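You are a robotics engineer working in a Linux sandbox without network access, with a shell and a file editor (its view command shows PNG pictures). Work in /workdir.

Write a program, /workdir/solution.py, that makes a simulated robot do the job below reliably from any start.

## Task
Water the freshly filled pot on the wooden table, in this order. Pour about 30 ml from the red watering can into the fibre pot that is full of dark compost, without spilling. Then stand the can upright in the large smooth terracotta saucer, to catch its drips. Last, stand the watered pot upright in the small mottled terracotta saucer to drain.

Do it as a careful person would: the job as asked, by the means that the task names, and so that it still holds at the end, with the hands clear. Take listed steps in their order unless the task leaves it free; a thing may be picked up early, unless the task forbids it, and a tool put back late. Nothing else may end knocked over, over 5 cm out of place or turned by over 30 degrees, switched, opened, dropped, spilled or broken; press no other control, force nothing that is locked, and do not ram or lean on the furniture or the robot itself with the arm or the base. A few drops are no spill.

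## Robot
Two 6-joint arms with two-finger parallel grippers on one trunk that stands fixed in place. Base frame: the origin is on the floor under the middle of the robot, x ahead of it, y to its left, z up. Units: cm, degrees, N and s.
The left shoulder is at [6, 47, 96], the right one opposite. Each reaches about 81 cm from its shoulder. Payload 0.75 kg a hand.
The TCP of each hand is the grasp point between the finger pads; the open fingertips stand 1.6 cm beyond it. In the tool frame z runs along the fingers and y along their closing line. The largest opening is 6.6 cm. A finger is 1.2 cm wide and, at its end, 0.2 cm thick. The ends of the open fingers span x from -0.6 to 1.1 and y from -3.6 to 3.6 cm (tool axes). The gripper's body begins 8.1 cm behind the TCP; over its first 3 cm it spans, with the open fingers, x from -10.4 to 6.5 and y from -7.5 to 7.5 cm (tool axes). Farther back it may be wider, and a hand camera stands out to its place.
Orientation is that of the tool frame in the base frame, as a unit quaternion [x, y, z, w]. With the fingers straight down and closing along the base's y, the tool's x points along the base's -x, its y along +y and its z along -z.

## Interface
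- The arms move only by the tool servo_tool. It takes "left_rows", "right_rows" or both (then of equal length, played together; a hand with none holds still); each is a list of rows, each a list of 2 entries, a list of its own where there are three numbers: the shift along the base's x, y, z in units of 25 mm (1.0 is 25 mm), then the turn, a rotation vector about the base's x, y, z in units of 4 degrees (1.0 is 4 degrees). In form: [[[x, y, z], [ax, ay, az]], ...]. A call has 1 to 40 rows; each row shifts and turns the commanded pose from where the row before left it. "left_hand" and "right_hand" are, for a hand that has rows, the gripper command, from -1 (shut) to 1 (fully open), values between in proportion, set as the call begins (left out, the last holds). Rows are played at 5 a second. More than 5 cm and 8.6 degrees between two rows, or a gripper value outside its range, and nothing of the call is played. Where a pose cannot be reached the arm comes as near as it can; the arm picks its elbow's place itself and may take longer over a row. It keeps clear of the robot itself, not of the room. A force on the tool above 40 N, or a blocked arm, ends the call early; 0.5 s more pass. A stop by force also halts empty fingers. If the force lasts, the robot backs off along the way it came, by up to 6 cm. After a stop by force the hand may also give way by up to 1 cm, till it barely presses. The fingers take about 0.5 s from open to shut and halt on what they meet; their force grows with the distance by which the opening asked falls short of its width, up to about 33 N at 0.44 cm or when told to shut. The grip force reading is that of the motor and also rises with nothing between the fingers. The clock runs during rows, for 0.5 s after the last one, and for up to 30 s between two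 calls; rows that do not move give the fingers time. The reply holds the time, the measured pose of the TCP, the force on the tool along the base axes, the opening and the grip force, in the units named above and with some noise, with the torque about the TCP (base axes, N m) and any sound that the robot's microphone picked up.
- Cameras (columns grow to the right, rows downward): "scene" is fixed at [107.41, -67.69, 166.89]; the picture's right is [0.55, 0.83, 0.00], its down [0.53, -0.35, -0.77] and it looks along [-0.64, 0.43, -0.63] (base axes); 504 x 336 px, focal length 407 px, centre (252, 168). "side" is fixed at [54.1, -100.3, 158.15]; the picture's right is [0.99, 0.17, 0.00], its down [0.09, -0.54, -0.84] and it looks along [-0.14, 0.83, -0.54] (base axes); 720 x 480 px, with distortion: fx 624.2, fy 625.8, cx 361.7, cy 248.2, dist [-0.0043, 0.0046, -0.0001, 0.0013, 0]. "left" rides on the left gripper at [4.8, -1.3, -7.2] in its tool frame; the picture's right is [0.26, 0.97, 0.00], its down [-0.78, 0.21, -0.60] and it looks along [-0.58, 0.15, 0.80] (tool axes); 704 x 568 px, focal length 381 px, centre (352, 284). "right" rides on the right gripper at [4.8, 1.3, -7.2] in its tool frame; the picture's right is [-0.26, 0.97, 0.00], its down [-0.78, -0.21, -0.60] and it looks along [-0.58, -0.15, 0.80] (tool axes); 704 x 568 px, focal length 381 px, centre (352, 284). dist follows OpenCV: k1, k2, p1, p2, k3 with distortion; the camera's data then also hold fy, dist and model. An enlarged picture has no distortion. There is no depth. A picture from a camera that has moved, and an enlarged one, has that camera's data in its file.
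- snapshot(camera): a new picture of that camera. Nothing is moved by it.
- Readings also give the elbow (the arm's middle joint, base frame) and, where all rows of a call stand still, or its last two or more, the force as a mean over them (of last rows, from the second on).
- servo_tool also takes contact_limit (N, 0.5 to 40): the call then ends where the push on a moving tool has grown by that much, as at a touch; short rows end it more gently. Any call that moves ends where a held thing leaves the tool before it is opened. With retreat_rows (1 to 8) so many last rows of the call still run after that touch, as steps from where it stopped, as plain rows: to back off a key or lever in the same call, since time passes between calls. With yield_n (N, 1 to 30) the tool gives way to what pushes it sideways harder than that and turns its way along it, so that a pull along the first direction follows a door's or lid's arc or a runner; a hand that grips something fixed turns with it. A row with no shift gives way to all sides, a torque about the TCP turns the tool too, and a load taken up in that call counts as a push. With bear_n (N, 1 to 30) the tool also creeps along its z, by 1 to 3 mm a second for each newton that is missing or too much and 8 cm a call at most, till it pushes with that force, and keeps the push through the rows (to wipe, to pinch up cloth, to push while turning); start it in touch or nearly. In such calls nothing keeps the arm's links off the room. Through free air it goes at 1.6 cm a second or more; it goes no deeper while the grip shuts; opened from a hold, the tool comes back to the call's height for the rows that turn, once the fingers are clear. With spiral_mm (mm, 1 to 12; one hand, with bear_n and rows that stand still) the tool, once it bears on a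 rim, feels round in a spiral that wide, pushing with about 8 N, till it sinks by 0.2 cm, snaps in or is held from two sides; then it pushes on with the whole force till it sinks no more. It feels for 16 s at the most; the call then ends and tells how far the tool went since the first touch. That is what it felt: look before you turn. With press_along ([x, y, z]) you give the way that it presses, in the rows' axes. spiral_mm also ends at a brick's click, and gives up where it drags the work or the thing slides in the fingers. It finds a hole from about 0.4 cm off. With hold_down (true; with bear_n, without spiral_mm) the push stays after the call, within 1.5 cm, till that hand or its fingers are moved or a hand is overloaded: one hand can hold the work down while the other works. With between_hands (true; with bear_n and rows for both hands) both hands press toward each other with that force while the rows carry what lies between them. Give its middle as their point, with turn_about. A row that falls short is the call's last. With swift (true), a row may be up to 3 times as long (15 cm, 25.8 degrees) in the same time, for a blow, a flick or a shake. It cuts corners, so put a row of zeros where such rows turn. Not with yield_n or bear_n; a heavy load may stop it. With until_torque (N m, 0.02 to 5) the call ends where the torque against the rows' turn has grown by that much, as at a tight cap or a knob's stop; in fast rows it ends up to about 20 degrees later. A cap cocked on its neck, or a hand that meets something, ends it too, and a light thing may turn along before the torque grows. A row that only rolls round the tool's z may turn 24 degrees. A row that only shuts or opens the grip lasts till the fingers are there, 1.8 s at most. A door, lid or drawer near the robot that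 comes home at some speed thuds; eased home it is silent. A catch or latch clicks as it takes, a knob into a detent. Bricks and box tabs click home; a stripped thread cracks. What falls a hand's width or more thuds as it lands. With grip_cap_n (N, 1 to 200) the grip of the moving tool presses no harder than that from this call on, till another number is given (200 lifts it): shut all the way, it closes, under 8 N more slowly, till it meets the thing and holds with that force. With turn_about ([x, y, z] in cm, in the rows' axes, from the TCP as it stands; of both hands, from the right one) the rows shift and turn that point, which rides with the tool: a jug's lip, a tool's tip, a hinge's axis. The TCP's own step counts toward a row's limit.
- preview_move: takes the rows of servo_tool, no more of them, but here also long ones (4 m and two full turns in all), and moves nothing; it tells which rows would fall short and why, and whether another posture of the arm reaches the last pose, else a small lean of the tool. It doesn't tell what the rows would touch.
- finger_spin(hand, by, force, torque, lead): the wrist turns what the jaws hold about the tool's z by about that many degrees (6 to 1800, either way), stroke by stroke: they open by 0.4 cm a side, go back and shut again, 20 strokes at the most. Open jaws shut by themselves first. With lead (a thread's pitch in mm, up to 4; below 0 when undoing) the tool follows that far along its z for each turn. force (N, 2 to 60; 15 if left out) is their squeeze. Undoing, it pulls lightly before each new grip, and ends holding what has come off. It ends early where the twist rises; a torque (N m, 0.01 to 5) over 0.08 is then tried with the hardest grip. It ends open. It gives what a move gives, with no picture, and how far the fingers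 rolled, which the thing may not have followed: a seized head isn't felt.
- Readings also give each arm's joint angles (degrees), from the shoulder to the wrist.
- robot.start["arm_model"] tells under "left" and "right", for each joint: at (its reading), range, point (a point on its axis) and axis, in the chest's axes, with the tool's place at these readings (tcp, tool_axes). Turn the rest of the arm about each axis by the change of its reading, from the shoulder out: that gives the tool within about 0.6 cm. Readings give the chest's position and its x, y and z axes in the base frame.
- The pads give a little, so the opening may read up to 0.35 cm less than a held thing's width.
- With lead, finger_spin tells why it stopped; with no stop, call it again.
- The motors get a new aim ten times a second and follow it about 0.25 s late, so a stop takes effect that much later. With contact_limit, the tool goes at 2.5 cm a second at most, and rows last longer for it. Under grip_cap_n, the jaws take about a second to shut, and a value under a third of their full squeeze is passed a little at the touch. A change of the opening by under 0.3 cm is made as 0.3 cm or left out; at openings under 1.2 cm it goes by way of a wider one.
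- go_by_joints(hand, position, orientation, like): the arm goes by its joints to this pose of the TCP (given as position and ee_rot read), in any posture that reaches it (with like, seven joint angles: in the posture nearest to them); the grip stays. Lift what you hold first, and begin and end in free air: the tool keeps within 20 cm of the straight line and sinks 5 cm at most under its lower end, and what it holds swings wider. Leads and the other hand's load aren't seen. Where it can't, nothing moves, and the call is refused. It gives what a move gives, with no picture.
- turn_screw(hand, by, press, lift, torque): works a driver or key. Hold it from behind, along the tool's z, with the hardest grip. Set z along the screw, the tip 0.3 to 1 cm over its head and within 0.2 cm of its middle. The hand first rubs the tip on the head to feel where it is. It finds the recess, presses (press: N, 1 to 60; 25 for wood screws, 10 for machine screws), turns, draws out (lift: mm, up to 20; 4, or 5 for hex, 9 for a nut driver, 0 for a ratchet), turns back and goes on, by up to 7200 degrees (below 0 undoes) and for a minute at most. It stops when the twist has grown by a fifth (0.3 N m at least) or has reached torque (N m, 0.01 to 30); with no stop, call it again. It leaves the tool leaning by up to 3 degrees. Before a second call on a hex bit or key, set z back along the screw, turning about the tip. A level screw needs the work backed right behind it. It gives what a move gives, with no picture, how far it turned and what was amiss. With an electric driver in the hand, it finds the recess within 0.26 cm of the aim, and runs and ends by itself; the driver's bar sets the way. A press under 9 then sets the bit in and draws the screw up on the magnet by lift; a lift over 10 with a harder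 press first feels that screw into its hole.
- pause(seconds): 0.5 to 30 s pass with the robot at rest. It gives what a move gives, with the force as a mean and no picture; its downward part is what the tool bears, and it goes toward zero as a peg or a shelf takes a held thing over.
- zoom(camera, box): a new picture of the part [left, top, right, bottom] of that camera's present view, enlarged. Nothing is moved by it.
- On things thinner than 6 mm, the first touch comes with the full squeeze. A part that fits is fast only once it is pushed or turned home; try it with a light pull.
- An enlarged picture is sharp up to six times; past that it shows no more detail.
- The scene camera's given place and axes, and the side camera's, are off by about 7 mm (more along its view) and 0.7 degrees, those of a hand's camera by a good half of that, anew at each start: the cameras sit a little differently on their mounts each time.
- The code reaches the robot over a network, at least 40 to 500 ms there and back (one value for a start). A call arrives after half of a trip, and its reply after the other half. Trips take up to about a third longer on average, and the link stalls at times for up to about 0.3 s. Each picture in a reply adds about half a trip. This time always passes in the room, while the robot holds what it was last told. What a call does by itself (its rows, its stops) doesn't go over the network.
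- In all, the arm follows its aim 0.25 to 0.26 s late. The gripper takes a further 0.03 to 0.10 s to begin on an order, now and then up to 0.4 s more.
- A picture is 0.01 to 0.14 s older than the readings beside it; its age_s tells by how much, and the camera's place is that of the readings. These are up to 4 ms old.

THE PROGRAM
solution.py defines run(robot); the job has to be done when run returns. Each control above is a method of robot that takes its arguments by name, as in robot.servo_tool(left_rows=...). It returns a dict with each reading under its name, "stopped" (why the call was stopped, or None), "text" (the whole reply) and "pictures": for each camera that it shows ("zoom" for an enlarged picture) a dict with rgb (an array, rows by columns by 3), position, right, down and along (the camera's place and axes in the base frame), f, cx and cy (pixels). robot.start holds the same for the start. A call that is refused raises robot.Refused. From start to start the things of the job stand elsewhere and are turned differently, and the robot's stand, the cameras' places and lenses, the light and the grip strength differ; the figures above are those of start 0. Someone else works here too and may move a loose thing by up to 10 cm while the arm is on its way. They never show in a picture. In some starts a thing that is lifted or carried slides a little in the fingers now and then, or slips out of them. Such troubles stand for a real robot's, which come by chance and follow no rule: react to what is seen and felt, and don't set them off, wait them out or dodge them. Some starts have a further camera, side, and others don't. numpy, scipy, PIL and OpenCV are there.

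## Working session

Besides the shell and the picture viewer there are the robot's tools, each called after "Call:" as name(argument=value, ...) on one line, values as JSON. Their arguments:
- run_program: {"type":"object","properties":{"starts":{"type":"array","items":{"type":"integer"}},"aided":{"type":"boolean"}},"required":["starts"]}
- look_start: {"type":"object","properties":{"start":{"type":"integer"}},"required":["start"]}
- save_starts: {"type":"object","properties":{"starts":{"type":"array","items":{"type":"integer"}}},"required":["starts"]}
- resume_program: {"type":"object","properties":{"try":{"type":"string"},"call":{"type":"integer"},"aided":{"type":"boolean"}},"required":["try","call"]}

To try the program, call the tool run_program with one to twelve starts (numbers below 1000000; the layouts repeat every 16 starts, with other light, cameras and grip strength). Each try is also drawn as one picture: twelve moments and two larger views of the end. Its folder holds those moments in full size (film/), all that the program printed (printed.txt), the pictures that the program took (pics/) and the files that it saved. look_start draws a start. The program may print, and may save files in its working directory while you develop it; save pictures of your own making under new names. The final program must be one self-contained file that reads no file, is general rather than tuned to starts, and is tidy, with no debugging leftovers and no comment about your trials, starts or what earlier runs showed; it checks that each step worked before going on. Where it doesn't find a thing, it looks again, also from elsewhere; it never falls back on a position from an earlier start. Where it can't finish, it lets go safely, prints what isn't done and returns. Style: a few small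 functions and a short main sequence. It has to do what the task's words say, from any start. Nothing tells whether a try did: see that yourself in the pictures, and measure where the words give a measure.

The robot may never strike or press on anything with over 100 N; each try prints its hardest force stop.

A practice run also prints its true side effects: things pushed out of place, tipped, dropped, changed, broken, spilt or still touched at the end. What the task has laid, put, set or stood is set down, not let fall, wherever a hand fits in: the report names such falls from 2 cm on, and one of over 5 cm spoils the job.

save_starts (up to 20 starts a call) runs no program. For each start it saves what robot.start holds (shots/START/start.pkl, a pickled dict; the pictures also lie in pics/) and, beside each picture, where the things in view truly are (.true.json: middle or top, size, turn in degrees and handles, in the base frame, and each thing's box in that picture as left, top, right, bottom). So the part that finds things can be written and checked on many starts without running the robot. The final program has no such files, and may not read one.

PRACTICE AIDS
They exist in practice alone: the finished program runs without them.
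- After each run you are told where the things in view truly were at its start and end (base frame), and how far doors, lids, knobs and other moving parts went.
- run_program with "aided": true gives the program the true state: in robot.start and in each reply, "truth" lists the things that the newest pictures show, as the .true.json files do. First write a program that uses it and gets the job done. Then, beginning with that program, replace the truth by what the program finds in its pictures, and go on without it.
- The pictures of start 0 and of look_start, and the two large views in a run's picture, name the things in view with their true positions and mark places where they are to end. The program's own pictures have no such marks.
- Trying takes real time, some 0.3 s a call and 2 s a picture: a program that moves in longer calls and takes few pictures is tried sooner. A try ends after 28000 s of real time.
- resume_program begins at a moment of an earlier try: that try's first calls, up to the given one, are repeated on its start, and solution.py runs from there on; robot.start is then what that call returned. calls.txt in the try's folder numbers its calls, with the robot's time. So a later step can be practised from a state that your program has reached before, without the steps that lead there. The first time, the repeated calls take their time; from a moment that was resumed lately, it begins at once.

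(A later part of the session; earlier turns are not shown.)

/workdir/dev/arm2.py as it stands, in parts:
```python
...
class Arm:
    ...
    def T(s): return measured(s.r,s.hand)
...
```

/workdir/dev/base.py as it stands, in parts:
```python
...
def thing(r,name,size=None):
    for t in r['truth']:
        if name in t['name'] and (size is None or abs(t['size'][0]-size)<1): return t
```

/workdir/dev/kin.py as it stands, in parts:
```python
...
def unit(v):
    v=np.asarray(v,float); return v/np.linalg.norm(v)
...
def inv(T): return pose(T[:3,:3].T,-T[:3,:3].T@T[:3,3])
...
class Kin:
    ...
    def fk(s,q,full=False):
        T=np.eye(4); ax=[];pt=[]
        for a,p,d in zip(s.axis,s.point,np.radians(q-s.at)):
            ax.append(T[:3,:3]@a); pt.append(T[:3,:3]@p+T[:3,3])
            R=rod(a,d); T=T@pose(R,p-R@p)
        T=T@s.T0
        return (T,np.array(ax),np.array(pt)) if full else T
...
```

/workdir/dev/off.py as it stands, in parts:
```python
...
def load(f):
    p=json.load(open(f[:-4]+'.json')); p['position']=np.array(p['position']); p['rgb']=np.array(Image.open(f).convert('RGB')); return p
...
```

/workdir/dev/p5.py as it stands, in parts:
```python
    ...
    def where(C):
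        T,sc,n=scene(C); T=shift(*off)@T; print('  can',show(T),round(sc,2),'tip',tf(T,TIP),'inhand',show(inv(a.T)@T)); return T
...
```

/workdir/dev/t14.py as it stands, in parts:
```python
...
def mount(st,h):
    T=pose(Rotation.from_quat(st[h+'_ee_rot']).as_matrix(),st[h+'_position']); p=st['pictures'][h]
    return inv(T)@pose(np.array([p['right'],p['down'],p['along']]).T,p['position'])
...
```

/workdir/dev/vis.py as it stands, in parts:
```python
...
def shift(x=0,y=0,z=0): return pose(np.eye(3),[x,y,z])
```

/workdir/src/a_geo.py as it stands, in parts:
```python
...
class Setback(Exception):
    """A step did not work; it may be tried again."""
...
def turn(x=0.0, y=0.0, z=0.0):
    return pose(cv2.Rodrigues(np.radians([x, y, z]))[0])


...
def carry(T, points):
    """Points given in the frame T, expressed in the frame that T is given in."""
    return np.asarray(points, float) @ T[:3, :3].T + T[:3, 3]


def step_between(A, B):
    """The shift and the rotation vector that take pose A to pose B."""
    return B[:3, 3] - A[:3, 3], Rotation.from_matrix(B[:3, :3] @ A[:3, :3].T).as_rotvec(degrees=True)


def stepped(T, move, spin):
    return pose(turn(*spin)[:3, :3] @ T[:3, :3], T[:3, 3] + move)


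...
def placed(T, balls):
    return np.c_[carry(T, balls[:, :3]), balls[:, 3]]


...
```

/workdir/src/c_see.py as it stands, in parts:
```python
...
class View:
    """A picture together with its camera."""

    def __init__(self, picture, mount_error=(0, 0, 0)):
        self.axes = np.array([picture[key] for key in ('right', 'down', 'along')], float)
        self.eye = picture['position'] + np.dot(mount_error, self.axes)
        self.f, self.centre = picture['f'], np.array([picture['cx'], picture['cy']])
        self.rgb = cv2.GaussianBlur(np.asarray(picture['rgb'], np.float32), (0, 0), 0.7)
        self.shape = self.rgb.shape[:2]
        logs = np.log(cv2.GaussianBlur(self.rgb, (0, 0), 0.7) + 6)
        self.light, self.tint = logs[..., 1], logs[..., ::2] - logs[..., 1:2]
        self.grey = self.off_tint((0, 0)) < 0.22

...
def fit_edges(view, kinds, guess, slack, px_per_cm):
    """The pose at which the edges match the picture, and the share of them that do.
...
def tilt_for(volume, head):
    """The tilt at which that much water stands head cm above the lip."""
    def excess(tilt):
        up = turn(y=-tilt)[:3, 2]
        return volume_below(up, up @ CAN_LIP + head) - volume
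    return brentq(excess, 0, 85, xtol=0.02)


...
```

```bash
cd /workdir; python3 - <<'E'
import pickle,json,numpy as np
st=pickle.load(open('shots/3/start.pkl','rb'))
print(st['arm_model']['left']); print(st['arm_model']['right'])
print({k:v for k,v in st.items() if k not in('pictures','arm_model','text')})
for i in (3,0):
  seen={}
  for cam in ('scene','side','left','right'):
    tr=json.load(open(f'shots/{i}/pics/000_{cam}.true.json'))
    for t in (tr if isinstance(tr,list) else tr['things']):
        c=t.get('centre') or t.get('top'); seen[(t['name'],tuple(c))]=t.get('size')
  for k,v in seen.items(): print(i,k,v)
E
cat runs/012_start3/printed.txt | head -40
```

```text
{'at': [60.15, 17.57, 0.0, 52.85, 0.12, 110.27, 60.03], 'range': [[-175.0, 175.0], [-104.0, 70.0], [0.0, 0.0], [2.0, 178.0], [-175.0, 175.0], [-105.0, 126.0], [-175.0, 175.0]], 'point': [[6.0, 47.0, -4.8], [6.0, 47.0, 0.0], [6.0, 47.0, 0.0], [13.33, 34.22, 26.8], [22.71, 17.88, 33.5], [27.4, 9.71, 36.85], [27.32, 9.8, 26.38]], 'axis': [[0.0, 0.0, -1.0], [0.8673, 0.4977, 0.0], [0.0, 0.0, 0.0], [0.8673, 0.4977, 0.0], [-0.469, 0.8172, -0.3351], [0.8677, 0.4971, -0.002], [0.0077, -0.0094, 0.9999]], 'slides': [False, False, False, False, False, False, False], 'tcp': [27.26, 9.89, 16.88], 'tool_axes': [[-1.0, 0.0019, 0.0069], [0.002, 1.0, 0.0094], [-0.0069, 0.0094, -0.9999]]}
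{'at': [-45.33, -15.14, 0.0, 94.41, -0.08, 102.22, -45.29], 'range': [[-175.0, 175.0], [-104.0, 70.0], [0.0, 0.0], [2.0, 178.0], [-175.0, 175.0], [-105.0, 126.0], [-175.0, 175.0]], 'point': [[6.0, -47.0, -4.81], [6.0, -47.0, 0.0], [6.0, -47.0, 0.0], [4.53, -45.51, 30.51], [18.35, -59.49, 34.24], [25.25, -66.48, 36.1], [25.05, -66.29, 25.63]], 'axis': [[0.0, 0.0, 1.0], [0.7111, 0.7031, 0.0], [0.0, 0.0, 0.0], [0.7111, 0.7031, 0.0], [0.6908, -0.6987, 0.1862], [0.7113, 0.7029, -0.0014], [-0.0193, 0.0176, -0.9997]], 'slides': [False, False, False, False, False, False, False], 'tcp': [24.88, -66.12, 16.13], 'tool_axes': [[-0.9998, 0.0016, 0.0185], [0.0019, 0.9998, 0.0176], [-0.0185, 0.0176, -0.9997]]}
{'stopped': None, 'time': 0.0, 'left_position': [27.27, 9.89, 112.88], 'left_ee_rot': [0.001, 1.0, 0.004, -0.003], 'left_force': [0.0, 0.3, 0.6], 'left_wrist_torque': [0.03, 0.03, 0.02], 'left_grip_width': 6.61, 'left_grasp_force': 0.0, 'left_joint angles': [60.1, 17.6, 0.0, 52.8, 0.1, 110.3, 60.0], 'left_elbow': [13.3, 34.2, 122.8], 'right_position': [24.89, -66.11, 112.12], 'right_ee_rot': [0.001, 1.0, 0.009, -0.009], 'right_force': [-0.1, 0.9, -1.1], 'right_wrist_torque': [-0.03, 0.01, -0.02], 'right_grip_width': 6.61, 'right_grasp_force': 0.1, 'right_joint angles': [-45.3, -15.1, 0.0, 94.4, -0.1, 102.2, -45.3], 'right_elbow': [4.5, -45.5, 126.51], 'chest position': [-0.01, 0.01, 95.98], 'chest axes': [[1.0, 0.0, 0.0], [0.0, 1.0, 0.0], [0.0, 0.0, 1.0]]}
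3 ('small watering can', (62.0, -25.3, 93.3)) [25.2, 8.2, 16.6]
3 ('filled fibre pot', (58.7, 5.4, 89.5)) [6.2, 6.2, 5.9]
3 ('plant saucer', (46.9, -25.2, 86.4)) [15.0, 15.0, 2.8]
3 ('plant saucer', (61.5, 24.6, 86.0)) [11.2, 11.2, 2.1]
3 ('plant mister trigger', (47.3, -89.5, 103.0)) None
3 ('wooden plant label', (47.9, 19.6, 85.7)) [9.1, 1.0, 0.2]
3 ('wooden plant label', (48.0, 19.6, 85.5)) [9.1, 1.0, 0.2]
3 ('wooden plant label', (47.9, 19.6, 85.3)) [9.1, 1.0, 0.2]
3 ('wooden plant label', (47.9, 19.6, 85.1)) [9.1, 1.0, 0.2]
3 ('plant mister', (50.0, -88.0, 96.2)) [9.9, 5.2, 22.5]
3 ('wooden pot tamper', (47.0, 35.0, 88.3)) [4.8, 4.8, 6.6]
3 ('bamboo tray', (61.6, 5.4, 86.1)) [18.6, 27.9, 2.3]
0 ('small watering can', (66.8, -15.3, 93.3)) [25.2, 8.2, 16.6]
0 ('filled fibre pot', (58.7, 10.4, 89.5)) [6.2, 6.2, 5.9]
0 ('plant saucer', (46.1, -28.2, 86.4)) [15.0, 15.0, 2.8]
0 ('plant saucer', (58.6, 27.7, 86.0)) [11.2, 11.2, 2.1]
0 ('plant mister', (50.0, -83.0, 96.2)) [9.9, 5.2, 22.5]
0 ('wooden plant label', (47.9, 24.6, 85.7)) [9.1, 1.0, 0.2]
0 ('wooden plant label', (48.0, 24.6, 85.5)) [9.1, 1.0, 0.2]
0 ('wooden plant label', (47.9, 24.6, 85.3)) [9.1, 1.0, 0.2]
0 ('wooden plant label', (47.9, 24.6, 85.1)) [9.1, 1.0, 0.2]
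0 ('bamboo tray', (61.6, 10.4, 86.1)) [18.6, 27.9, 2.3]
0 ('wooden pot tamper', (47.0, 40.0, 88.3)) [4.8, 4.8, 6.6]
26 39.0 (array([-0.04,  0.07,  0.1 ]), array([ 0.03, -0.54,  0.58])) None []
28 40.3 (array([0.09, 0.05, 0.07]), array([-0.05, -0.42,  0.11])) None []
29 41.4 (array([ 0.  ,  0.09, -0.06]), array([-0.24, -0.84,  0.37])) None []
30 42.5 (array([ 0.02,  0.02, -0.12]), array([-0.17, -0.46,  0.29])) None []
31 43.6 (array([-0.01,  0.01, -0.2 ]), array([-0.06, -0.57,  0.04])) None []
32 44.7 (array([-0.01,  0.07,  0.04]), array([-0.05, -0.51,  0.29])) None []
33 45.8 (array([-0.01,  0.03, -0.11]), array([-0.19, -0.43,  0.06])) None []
hold 46.9 (array([ 0.01,  0.04, -0.08]), array([-0.19, -0.43,  0.06])) None []
hold 48.1 (array([ 0.04,  0.04, -0.06]), array([-0.2 , -0.51, -0.02])) None []
hold 49.4 (array([ 0.07,  0.04, -0.04]), array([-0.12, -0.53, -0.02])) None []
['time: 49.4', 'chest position: [-0.01, 0.01, 95.98]', 'chest axes: [[1.0, 0.0, 0.0], [0.0, 1.0, 0.0], [0.0, 0.0, 1.0]]']
24 51.4 (array([-0.13,  0.01,  0.1 ]), array([ 0.07, -0.41,  0.31])) None []
{'name': 'filled fibre pot', 'centre': [58.7, 5.4, 89.5], 'size': [6.2, 6.2, 5.9], 'yaw': 136.0, 'tilt': 0, 'foot_top_z': [86.5, 92.4]} {'name': 'small watering can', 'centre': [45.2, 5.4, 96.7], 'size': [25.2, 8.2, 16.6], 'yaw': 180.0, 'tilt': 23, 'foot_top_z': [84.1, 109.3], 'handles': [[43.0, 5.3, 105.9]]}
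```

```bash
cd /workdir; cat > src/d_arm.py <<'E'
# ---------------------------------------------------------------- the arms

JOINTS = [0, 1, 3, 4, 5, 6]                             # the readings that belong to real joints
JOINT_AXES = [2, 1, 1, 2, 1, 2]
SAG = np.array([0, 0.185, 0.1, 0.5, 0.4, 0.4])          # degrees that a joint gives per N m of the arm's weight
GIVE = np.array([0, 0.45, 0.2, 1.0, 1.0, 1.0])          # the same per N m of a load
STICK = np.array([0.11, 0.36, 0.18, 0.15, 0.15, 0.12])  # degrees that it trails by friction
RUB = np.array([0, 0.095, 0.07, 0.05, 0.05, 0.05])      # and so many more per N m
SETTLED = np.array([0.14, 0.16, 0.2, 0.5, 0.5, 0.5])
FINGERS = np.array([[0, y * side, z, r] for side in (1, -1)
                    for y, z, r in ((3.4, 0, 1.6), (3.9, -2.3, 1.6), (4.3, -4.8, 2.1))])
HAND = np.vstack([FINGERS, [[0, 0, -6, 3.5], [0, 5.5, -9.6, 2.6], [0, -5.5, -9.6, 2.6], [0, 0, -10, 3.5],
                            [4.3, 0, -9.3, 2.7], [-4.5, 0, -10.5, 2.5], [-8, 0, -10.3, 3],
                            [0, 0, -14.5, 3.8], [0, 0, -19.5, 4]]])


class Linkage:
    """An arm's kinematics, with the joint angles signed so that both arms are alike."""

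    def __init__(self, model, chest):
        shoulder, elbow, wrist = np.array(model['point'])[[1, 3, 5]]
        self.shoulder, self.range = shoulder + chest, np.array(model['range'])[JOINTS]
        self.upper, self.fore, self.hand = np.linalg.norm(np.diff([shoulder, elbow, wrist, model['tcp']], axis=0), axis=1)
        self.sign = np.where(np.equal(JOINT_AXES, 2), np.sign(model['axis'][0][2]), 1)
        crook = np.degrees(np.arcsin(np.cross(UP, unit(elbow - shoulder)) @ model['axis'][1])) - model['at'][1]
        self.zero = np.array([0, crook, -crook, 0, 0, 0])

    def frames(self, q):
        """The frame after each joint, then the tool's."""
        frames = [shift(*self.shoulder)]
        for length, axis, angle in zip((0, 0, self.upper, 0, self.fore, 0), JOINT_AXES, q + self.zero):
            frames.append(frames[-1] @ shift(z=length) @ turn(*angle * np.eye(3)[axis]))
        return np.array(frames[1:] + [frames[-1] @ shift(z=self.hand)])

    def tool(self, q):
        return self.frames(q)[-1]

    def postures(self, T):
        """The joint angles, with the elbow up, that reach the tool pose T."""
        x, y, z = T[:3, 3] - self.hand * T[:3, 2] - self.shoulder
        cosine = (x * x + y * y + z * z - self.upper ** 2 - self.fore ** 2) / (2 * self.upper * self.fore)
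        if abs(cosine) >= 1:
            return []
        bend = np.arccos(cosine)
        lift = np.arctan2(np.hypot(x, y), z) - np.arctan2(np.sin(bend), self.upper / self.fore + cosine)
        arm = np.degrees([np.arctan2(y, x), lift, bend])
        M = (turn(z=arm[0]) @ turn(y=arm[1] + arm[2])).T @ T
        wrists = ([np.arctan2(s * M[1, 2], s * M[0, 2]), s * np.arccos(np.clip(M[2, 2], -1, 1)),
                   np.arctan2(s * M[2, 1], -s * M[2, 0])] for s in (1, -1))
        return [q for q in (np.r_[arm, np.degrees(wrist)] - self.zero for wrist in wrists) if self.margin(q) > 2]

    def margin(self, q):
        return min((q - self.range[:, 0]).min(), (self.range[:, 1] - q).min())

    def strain(self, q):
        """Small for an easy posture; over 1 near a joint's limit, at full stretch or with a straight wrist."""
        spare_reach = (self.upper + self.fore) * (1 - np.cos(np.radians(q[2] + self.zero[2]) / 2))
        return max(12 / self.margin(q), 2.5 / spare_reach, 15 / (abs(q[4]) + 0.1))

    def line(self, q, goals, about=np.eye(4), step=2.0):
        """The postures, from q on, that take a frame riding with the tool straight through the goals."""
        path = []
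        for goal in goals:
            start = self.tool(q) @ about
            move, spin = step_between(start, goal)
            count = 1 + int(max(np.linalg.norm(move), np.linalg.norm(spin) / 2.5) / step)
            for share in np.arange(1, count + 1) / count:
                options = self.postures(stepped(start, move * share, spin * share) @ inv(about))
                options = [p for p in options if abs(p - q).max() < 30 and p[4] * q[4] > 0]
                if not options:
                    raise Setback('a pose is out of reach')
                q = options[0]
                path.append(q)
        return path

    def balls(self, q):
        frames = self.frames(q)
        forearm = np.linspace(frames[2, :3, 3], frames[4, :3, 3], 5, endpoint=False)
        return np.vstack([placed(frames[-1], HAND), np.c_[forearm, np.full(5, 3.5)]])

    def torques(self, q, load):
        """The N m on each joint from the arm's own weight, and from a load of so many kg below the TCP."""
        frames = self.frames(q)
        places, axes = frames[:, :3, 3], frames[range(6), :3, JOINT_AXES] * -1

        def of(mass, place, last_joint):
            return 0.0981 * mass * np.sum(axes * np.cross(place - places[:6], UP), 1) * (np.arange(6) <= last_joint)
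        own = (of(0.8, (places[1] + 2 * places[2]) / 3, 1) + of(0.7, (places[2] + places[4]) / 2, 2)
               + of(0.9, 0.55 * places[4] + 0.45 * places[6], 4))
        return own, of(load[0], carry(frames[-1], load[1]), 5)


class Arm(Linkage):
    """An arm whose moves allow for the sag and the friction of its joints.

    grip: how it takes the thing it is at; hold: that thing's pose in the tool frame while it is held.
    """

    def __init__(self, robot, name, readings):
        super().__init__(robot.start['arm_model'][name], robot.start['chest position'])
        self.robot, self.name, self.readings = robot, name, readings
        self.grip, self.hold, self.weight_share = None, None, 0.0
        self.way, self.trim = np.zeros(6), np.zeros(6)
        self.aim, self.command = self.joints(), self.pose()
        view = View(robot.start['pictures'][name])
        self.camera = inv(self.pose()) @ pose(view.axes.T, view.eye)
        self.field = view.centre / view.f
        self.mount_error, self.mount_score = np.zeros(3), 0.6

    def read(self, what):
        return self.readings[f'{self.name}_{what}']

    def joints(self):
        return np.array(self.read('joint angles'))[JOINTS] * self.sign

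    def pose(self):
        return pose(Rotation.from_quat(self.read('ee_rot')).as_matrix(), self.read('position'))

    def holds(self):
        return self.hold is not None and self.grip.widths[0] < self.read('grip_width') < self.grip.widths[1]

    def bulk(self, q):
        """The balls of the arm and its load."""
        load = [] if self.hold is None else [placed(self.tool(q) @ self.hold, self.grip.thing.balls)]
        return np.vstack([self.balls(q)] + load)

    def lead(self, q):
        """The angles to ask for so that the joints come to rest at q."""
        self.way = np.where(abs(q - self.aim) > 0.02, np.sign(q - self.aim), self.way)
        self.aim = q
        load = (0, np.zeros(3)) if self.hold is None else (self.grip.mass * self.weight_share,
                                                           carry(self.hold, [0, 0, 3.5]))
        own, extra = self.torques(q, load)
        return q - SAG * own - GIVE * extra + self.way * (STICK + RUB * abs(own + extra)) + self.trim

    def call(self, control, **arguments):
        """One call to the robot; a move that is refused, stopped or falls short is a setback."""
        try:
            reply = control(**arguments)
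            self.readings.update(reply)
            trouble = reply['stopped'] or next((key for key in reply if 'out of reach' in key), None)
        except self.robot.Refused as refusal:
            trouble = refusal
        if trouble:
            self.aim, self.command = self.joints(), self.pose()
            raise Setback(f'the {self.name} arm stopped: {trouble}')

    def play(self, path, weight_share=None, **options):
        """Follows the postures, a row each; the share of the load that the arm bears may change on the way."""
        rows, last = [], self.weight_share if weight_share is None else weight_share
        for q, self.weight_share in zip(path, np.linspace(self.weight_share, last, len(path) + 1)[1:]):
            goal = self.tool(self.lead(q))
            move, spin = step_between(self.command, goal)
            count = 1 + int(max(np.linalg.norm(move) / 4.5, np.linalg.norm(spin) / 8))
            rows += [[(move / count / 2.5).tolist(), (spin / count / 4).tolist()]] * count
            self.command = goal
        rows.append([[0, 0, 0], [0, 0, 0]])
        for i in range(0, len(rows), 40):
            self.call(self.robot.servo_tool, **{f'{self.name}_rows': rows[i:i + 40]}, **options)

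    def move(self, goal, about=np.eye(4), step=1.0):
        """Goes straight to the goal, then trims the joints till they read as they should."""
        self.play(self.line(self.aim, [goal], about, step))
        for _ in range(3):
            error = self.aim - self.joints()
            off = abs(error) > SETTLED
            if not off.any():
                break
            self.way = np.where(off, np.sign(error), self.way)
            self.trim = np.clip(self.trim + 0.8 * error * off, -2, 2)
            self.play([self.aim])

    def jump(self, q):
        """Goes to the posture by the joints."""
        self.trim = np.zeros(6)
        q = self.lead(q)
        self.command = self.tool(q)
        self.call(self.robot.go_by_joints, hand=self.name, position=self.command[:3, 3].tolist(),
                  orientation=Rotation.from_matrix(self.command[:3, :3]).as_quat().tolist(),
                  like=np.insert(q * self.sign, 2, 0).tolist())

    def fingers(self, opening, **options):
        self.play([self.aim] * 7, **{f'{self.name}_hand': opening}, **options)

    def look(self):
        """A view from the hand; where the open fingers show well, they tell how the camera sits on its mount."""
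        picture = self.robot.snapshot(camera=self.name)['pictures'][self.name]
        view = View(picture)
        if self.read('grip_width') > 6.5:
            tool = pose(view.axes.T, view.eye) @ inv(self.camera)
            seen, score = fit_edges(view, [(functools.partial(finger_ends, view), -60 * view.light)], tool,
                                    (0.4, 0.4, 0.4, 0.01, 0.01, 0.01), 20)
            if score > self.mount_score:
                self.mount_error, self.mount_score = view.axes @ (tool - seen)[:3, 3], score
        view.eye = view.eye + self.mount_error @ view.axes
        return view


E
python3 - <<'E'
import re
p='/workdir/src/c_see.py'; s=open(p).read()
s=s.replace("def __init__(self, picture, mount_error=(0, 0, 0)):","def __init__(self, picture):")
s=s.replace("self.eye = picture['position'] + np.dot(mount_error, self.axes)","self.eye = np.array(picture['position'], float)")
open(p,'w').write(s)
E
tail -c 200 src/c_see.py | cat -A | tail -4
cat > dev/t16.py <<'E'
exec(open('dev/off.py').read())
import importlib.util
ns={}
exec(open('dev/kin.py').read()+open('dev/base.py').read()+open('dev/vis.py').read()+open('dev/arm2.py').read(),ns)
class R: pass
for i in (0,3,7):
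    r=R(); r.start=pickle.load(open(f'shots/{i}/start.pkl','rb'))
    for h in ('left','right'):
        a=Arm(r,h,dict(r.start)); o=ns['Arm'](r,h)
        print(a.upper,a.fore,a.hand,a.zero[1],np.concatenate(step_between(a.pose(),a.tool(a.joints()))),a.camera[:3,3],a.field)
        q=np.array([20,30,70,50,-40,30.]); 
        print(np.concatenate(step_between(a.tool(q),o.k.fk(q*a.sign))), a.postures(a.tool(q)))
        a.aim=q; o.load=(0,np.zeros(3)); print(a.lead(q)-q,o.lead(q*a.sign)*a.sign)
t=time.time()
for _ in range(1000): a.tool(q)
print(time.time()-t); T=a.tool(q); t=time.time()
for _ in range(1000): a.postures(T)
print(time.time()-t)
from scipy.interpolate import CubicSpline
c=CubicSpline(range(10),CAN_HANDLE); print(c(3.7),c(3.7,1), np.degrees(np.arctan2(-c(3.7,1)[1],-c(3.7,1)[0])))
for V in (120,180,250,320,400,500): print(V,tilt_for(V,0),tilt_for(V,.85))
E
python3 dev/t16.py
```

```text
        raise Setback('the waterline does not show')$
    return normal, np.median(line @ normal)$
$
$
30.58297238660755 30.002391571339775 19.971424586143073 11.222280774176312 [-0.06  0.01  0.02 -0.01  0.09 -0.13] [ 4.88 -1.24 -7.21] [0.92 0.74]
[-0.   -0.01  0.01 -0.02 -0.   -0.06] [array([  20.,   30.,   70., -130.,   40., -150.]), array([ 20.,  30.,  70.,  50., -40.,  30.])]
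[ 0.   -1.57 -0.43 -0.19 -0.19  0.  ] [-0.   -1.57 -0.43 -0.19 -0.19 -0.  ]
30.584801781276926 29.99418943728935 19.97693419922086 11.241999892891606 [ 0.02 -0.02 -0.02  0.02 -0.09 -0.01] [ 4.85  1.44 -7.23] [0.92 0.74]
[ 0.   -0.01 -0.01  0.06 -0.01 -0.04] [array([  20.,   30.,   70., -130.,   40., -150.]), array([ 20.,  30.,  70.,  50., -40.,  30.])]
[ 0.   -1.57 -0.43 -0.19 -0.19  0.  ] [ 0.   -1.57 -0.43 -0.19 -0.19  0.  ]
30.58263069129273 29.99512460384187 19.971301910491466 11.227734471307524 [ 0.01  0.04 -0.02  0.1   0.09 -0.02] [ 4.81 -1.34 -7.21] [0.92 0.74]
[-0.01 -0.02  0.   -0.04  0.   -0.06] [array([  20.,   30.,   70., -130.,   40., -150.]), array([ 20.,  30.,  70.,  50., -40.,  30.])]
[ 0.   -1.57 -0.43 -0.19 -0.19  0.  ] [-0.   -1.57 -0.43 -0.19 -0.19 -0.  ]
30.581711855290248 30.00512289593229 19.976671394404026 11.215452039660224 [-0.01 -0.02 -0.03 -0.03  0.09  0.1 ] [ 4.9   1.14 -7.23] [0.92 0.74]
[-0.   -0.    0.01  0.05 -0.02 -0.02] [array([  20.,   30.,   70., -130.,   40., -150.]), array([ 20.,  30.,  70.,  50., -40.,  30.])]
[ 0.   -1.57 -0.43 -0.19 -0.19  0.  ] [ 0.   -1.57 -0.43 -0.19 -0.19  0.  ]
30.58675039947853 29.99218231472995 19.971061564173294 11.229755500010882 [ 0.02 -0.02  0.02 -0.03 -0.09 -0.1 ] [ 4.86 -1.23 -7.18] [0.92 0.74]
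[-0.   -0.    0.01 -0.03  0.   -0.05] [array([  20.,   30.,   70., -130.,   40., -150.]), array([ 20.,  30.,  70.,  50., -40.,  30.])]
[ 0.   -1.57 -0.43 -0.19 -0.19  0.  ] [-0.   -1.57 -0.43 -0.19 -0.19 -0.  ]
30.589973847651454 29.99864330265621 19.977935328757074 11.223692034693771 [-0.01 -0.02 -0.03 -0.05  0.1   0.06] [ 4.73  1.37 -7.21] [0.92 0.74]
[-0.01 -0.01 -0.    0.06 -0.01 -0.03] [array([  20.,   30.,   70., -130.,   40., -150.]), array([ 20.,  30.,  70.,  50., -40.,  30.])]
[ 0.   -1.57 -0.43 -0.19 -0.19  0.  ] [ 0.   -1.57 -0.43 -0.19 -0.19  0.  ]
0.13318347930908203
0.07356739044189453
[-2.9  15.81  0.55  0.73] [-2.66 -0.78 -0.06  0.03] 16.304129681555473
120 36.11026353492224 38.66991473881728
180 33.48416725625377 35.984162336944856
250 30.913825868373007 33.3729518959119
320 28.34401913640452 30.86045290942996
400 25.18380812218647 27.75494615603333
500 20.789870448560187 23.39505515140404
```

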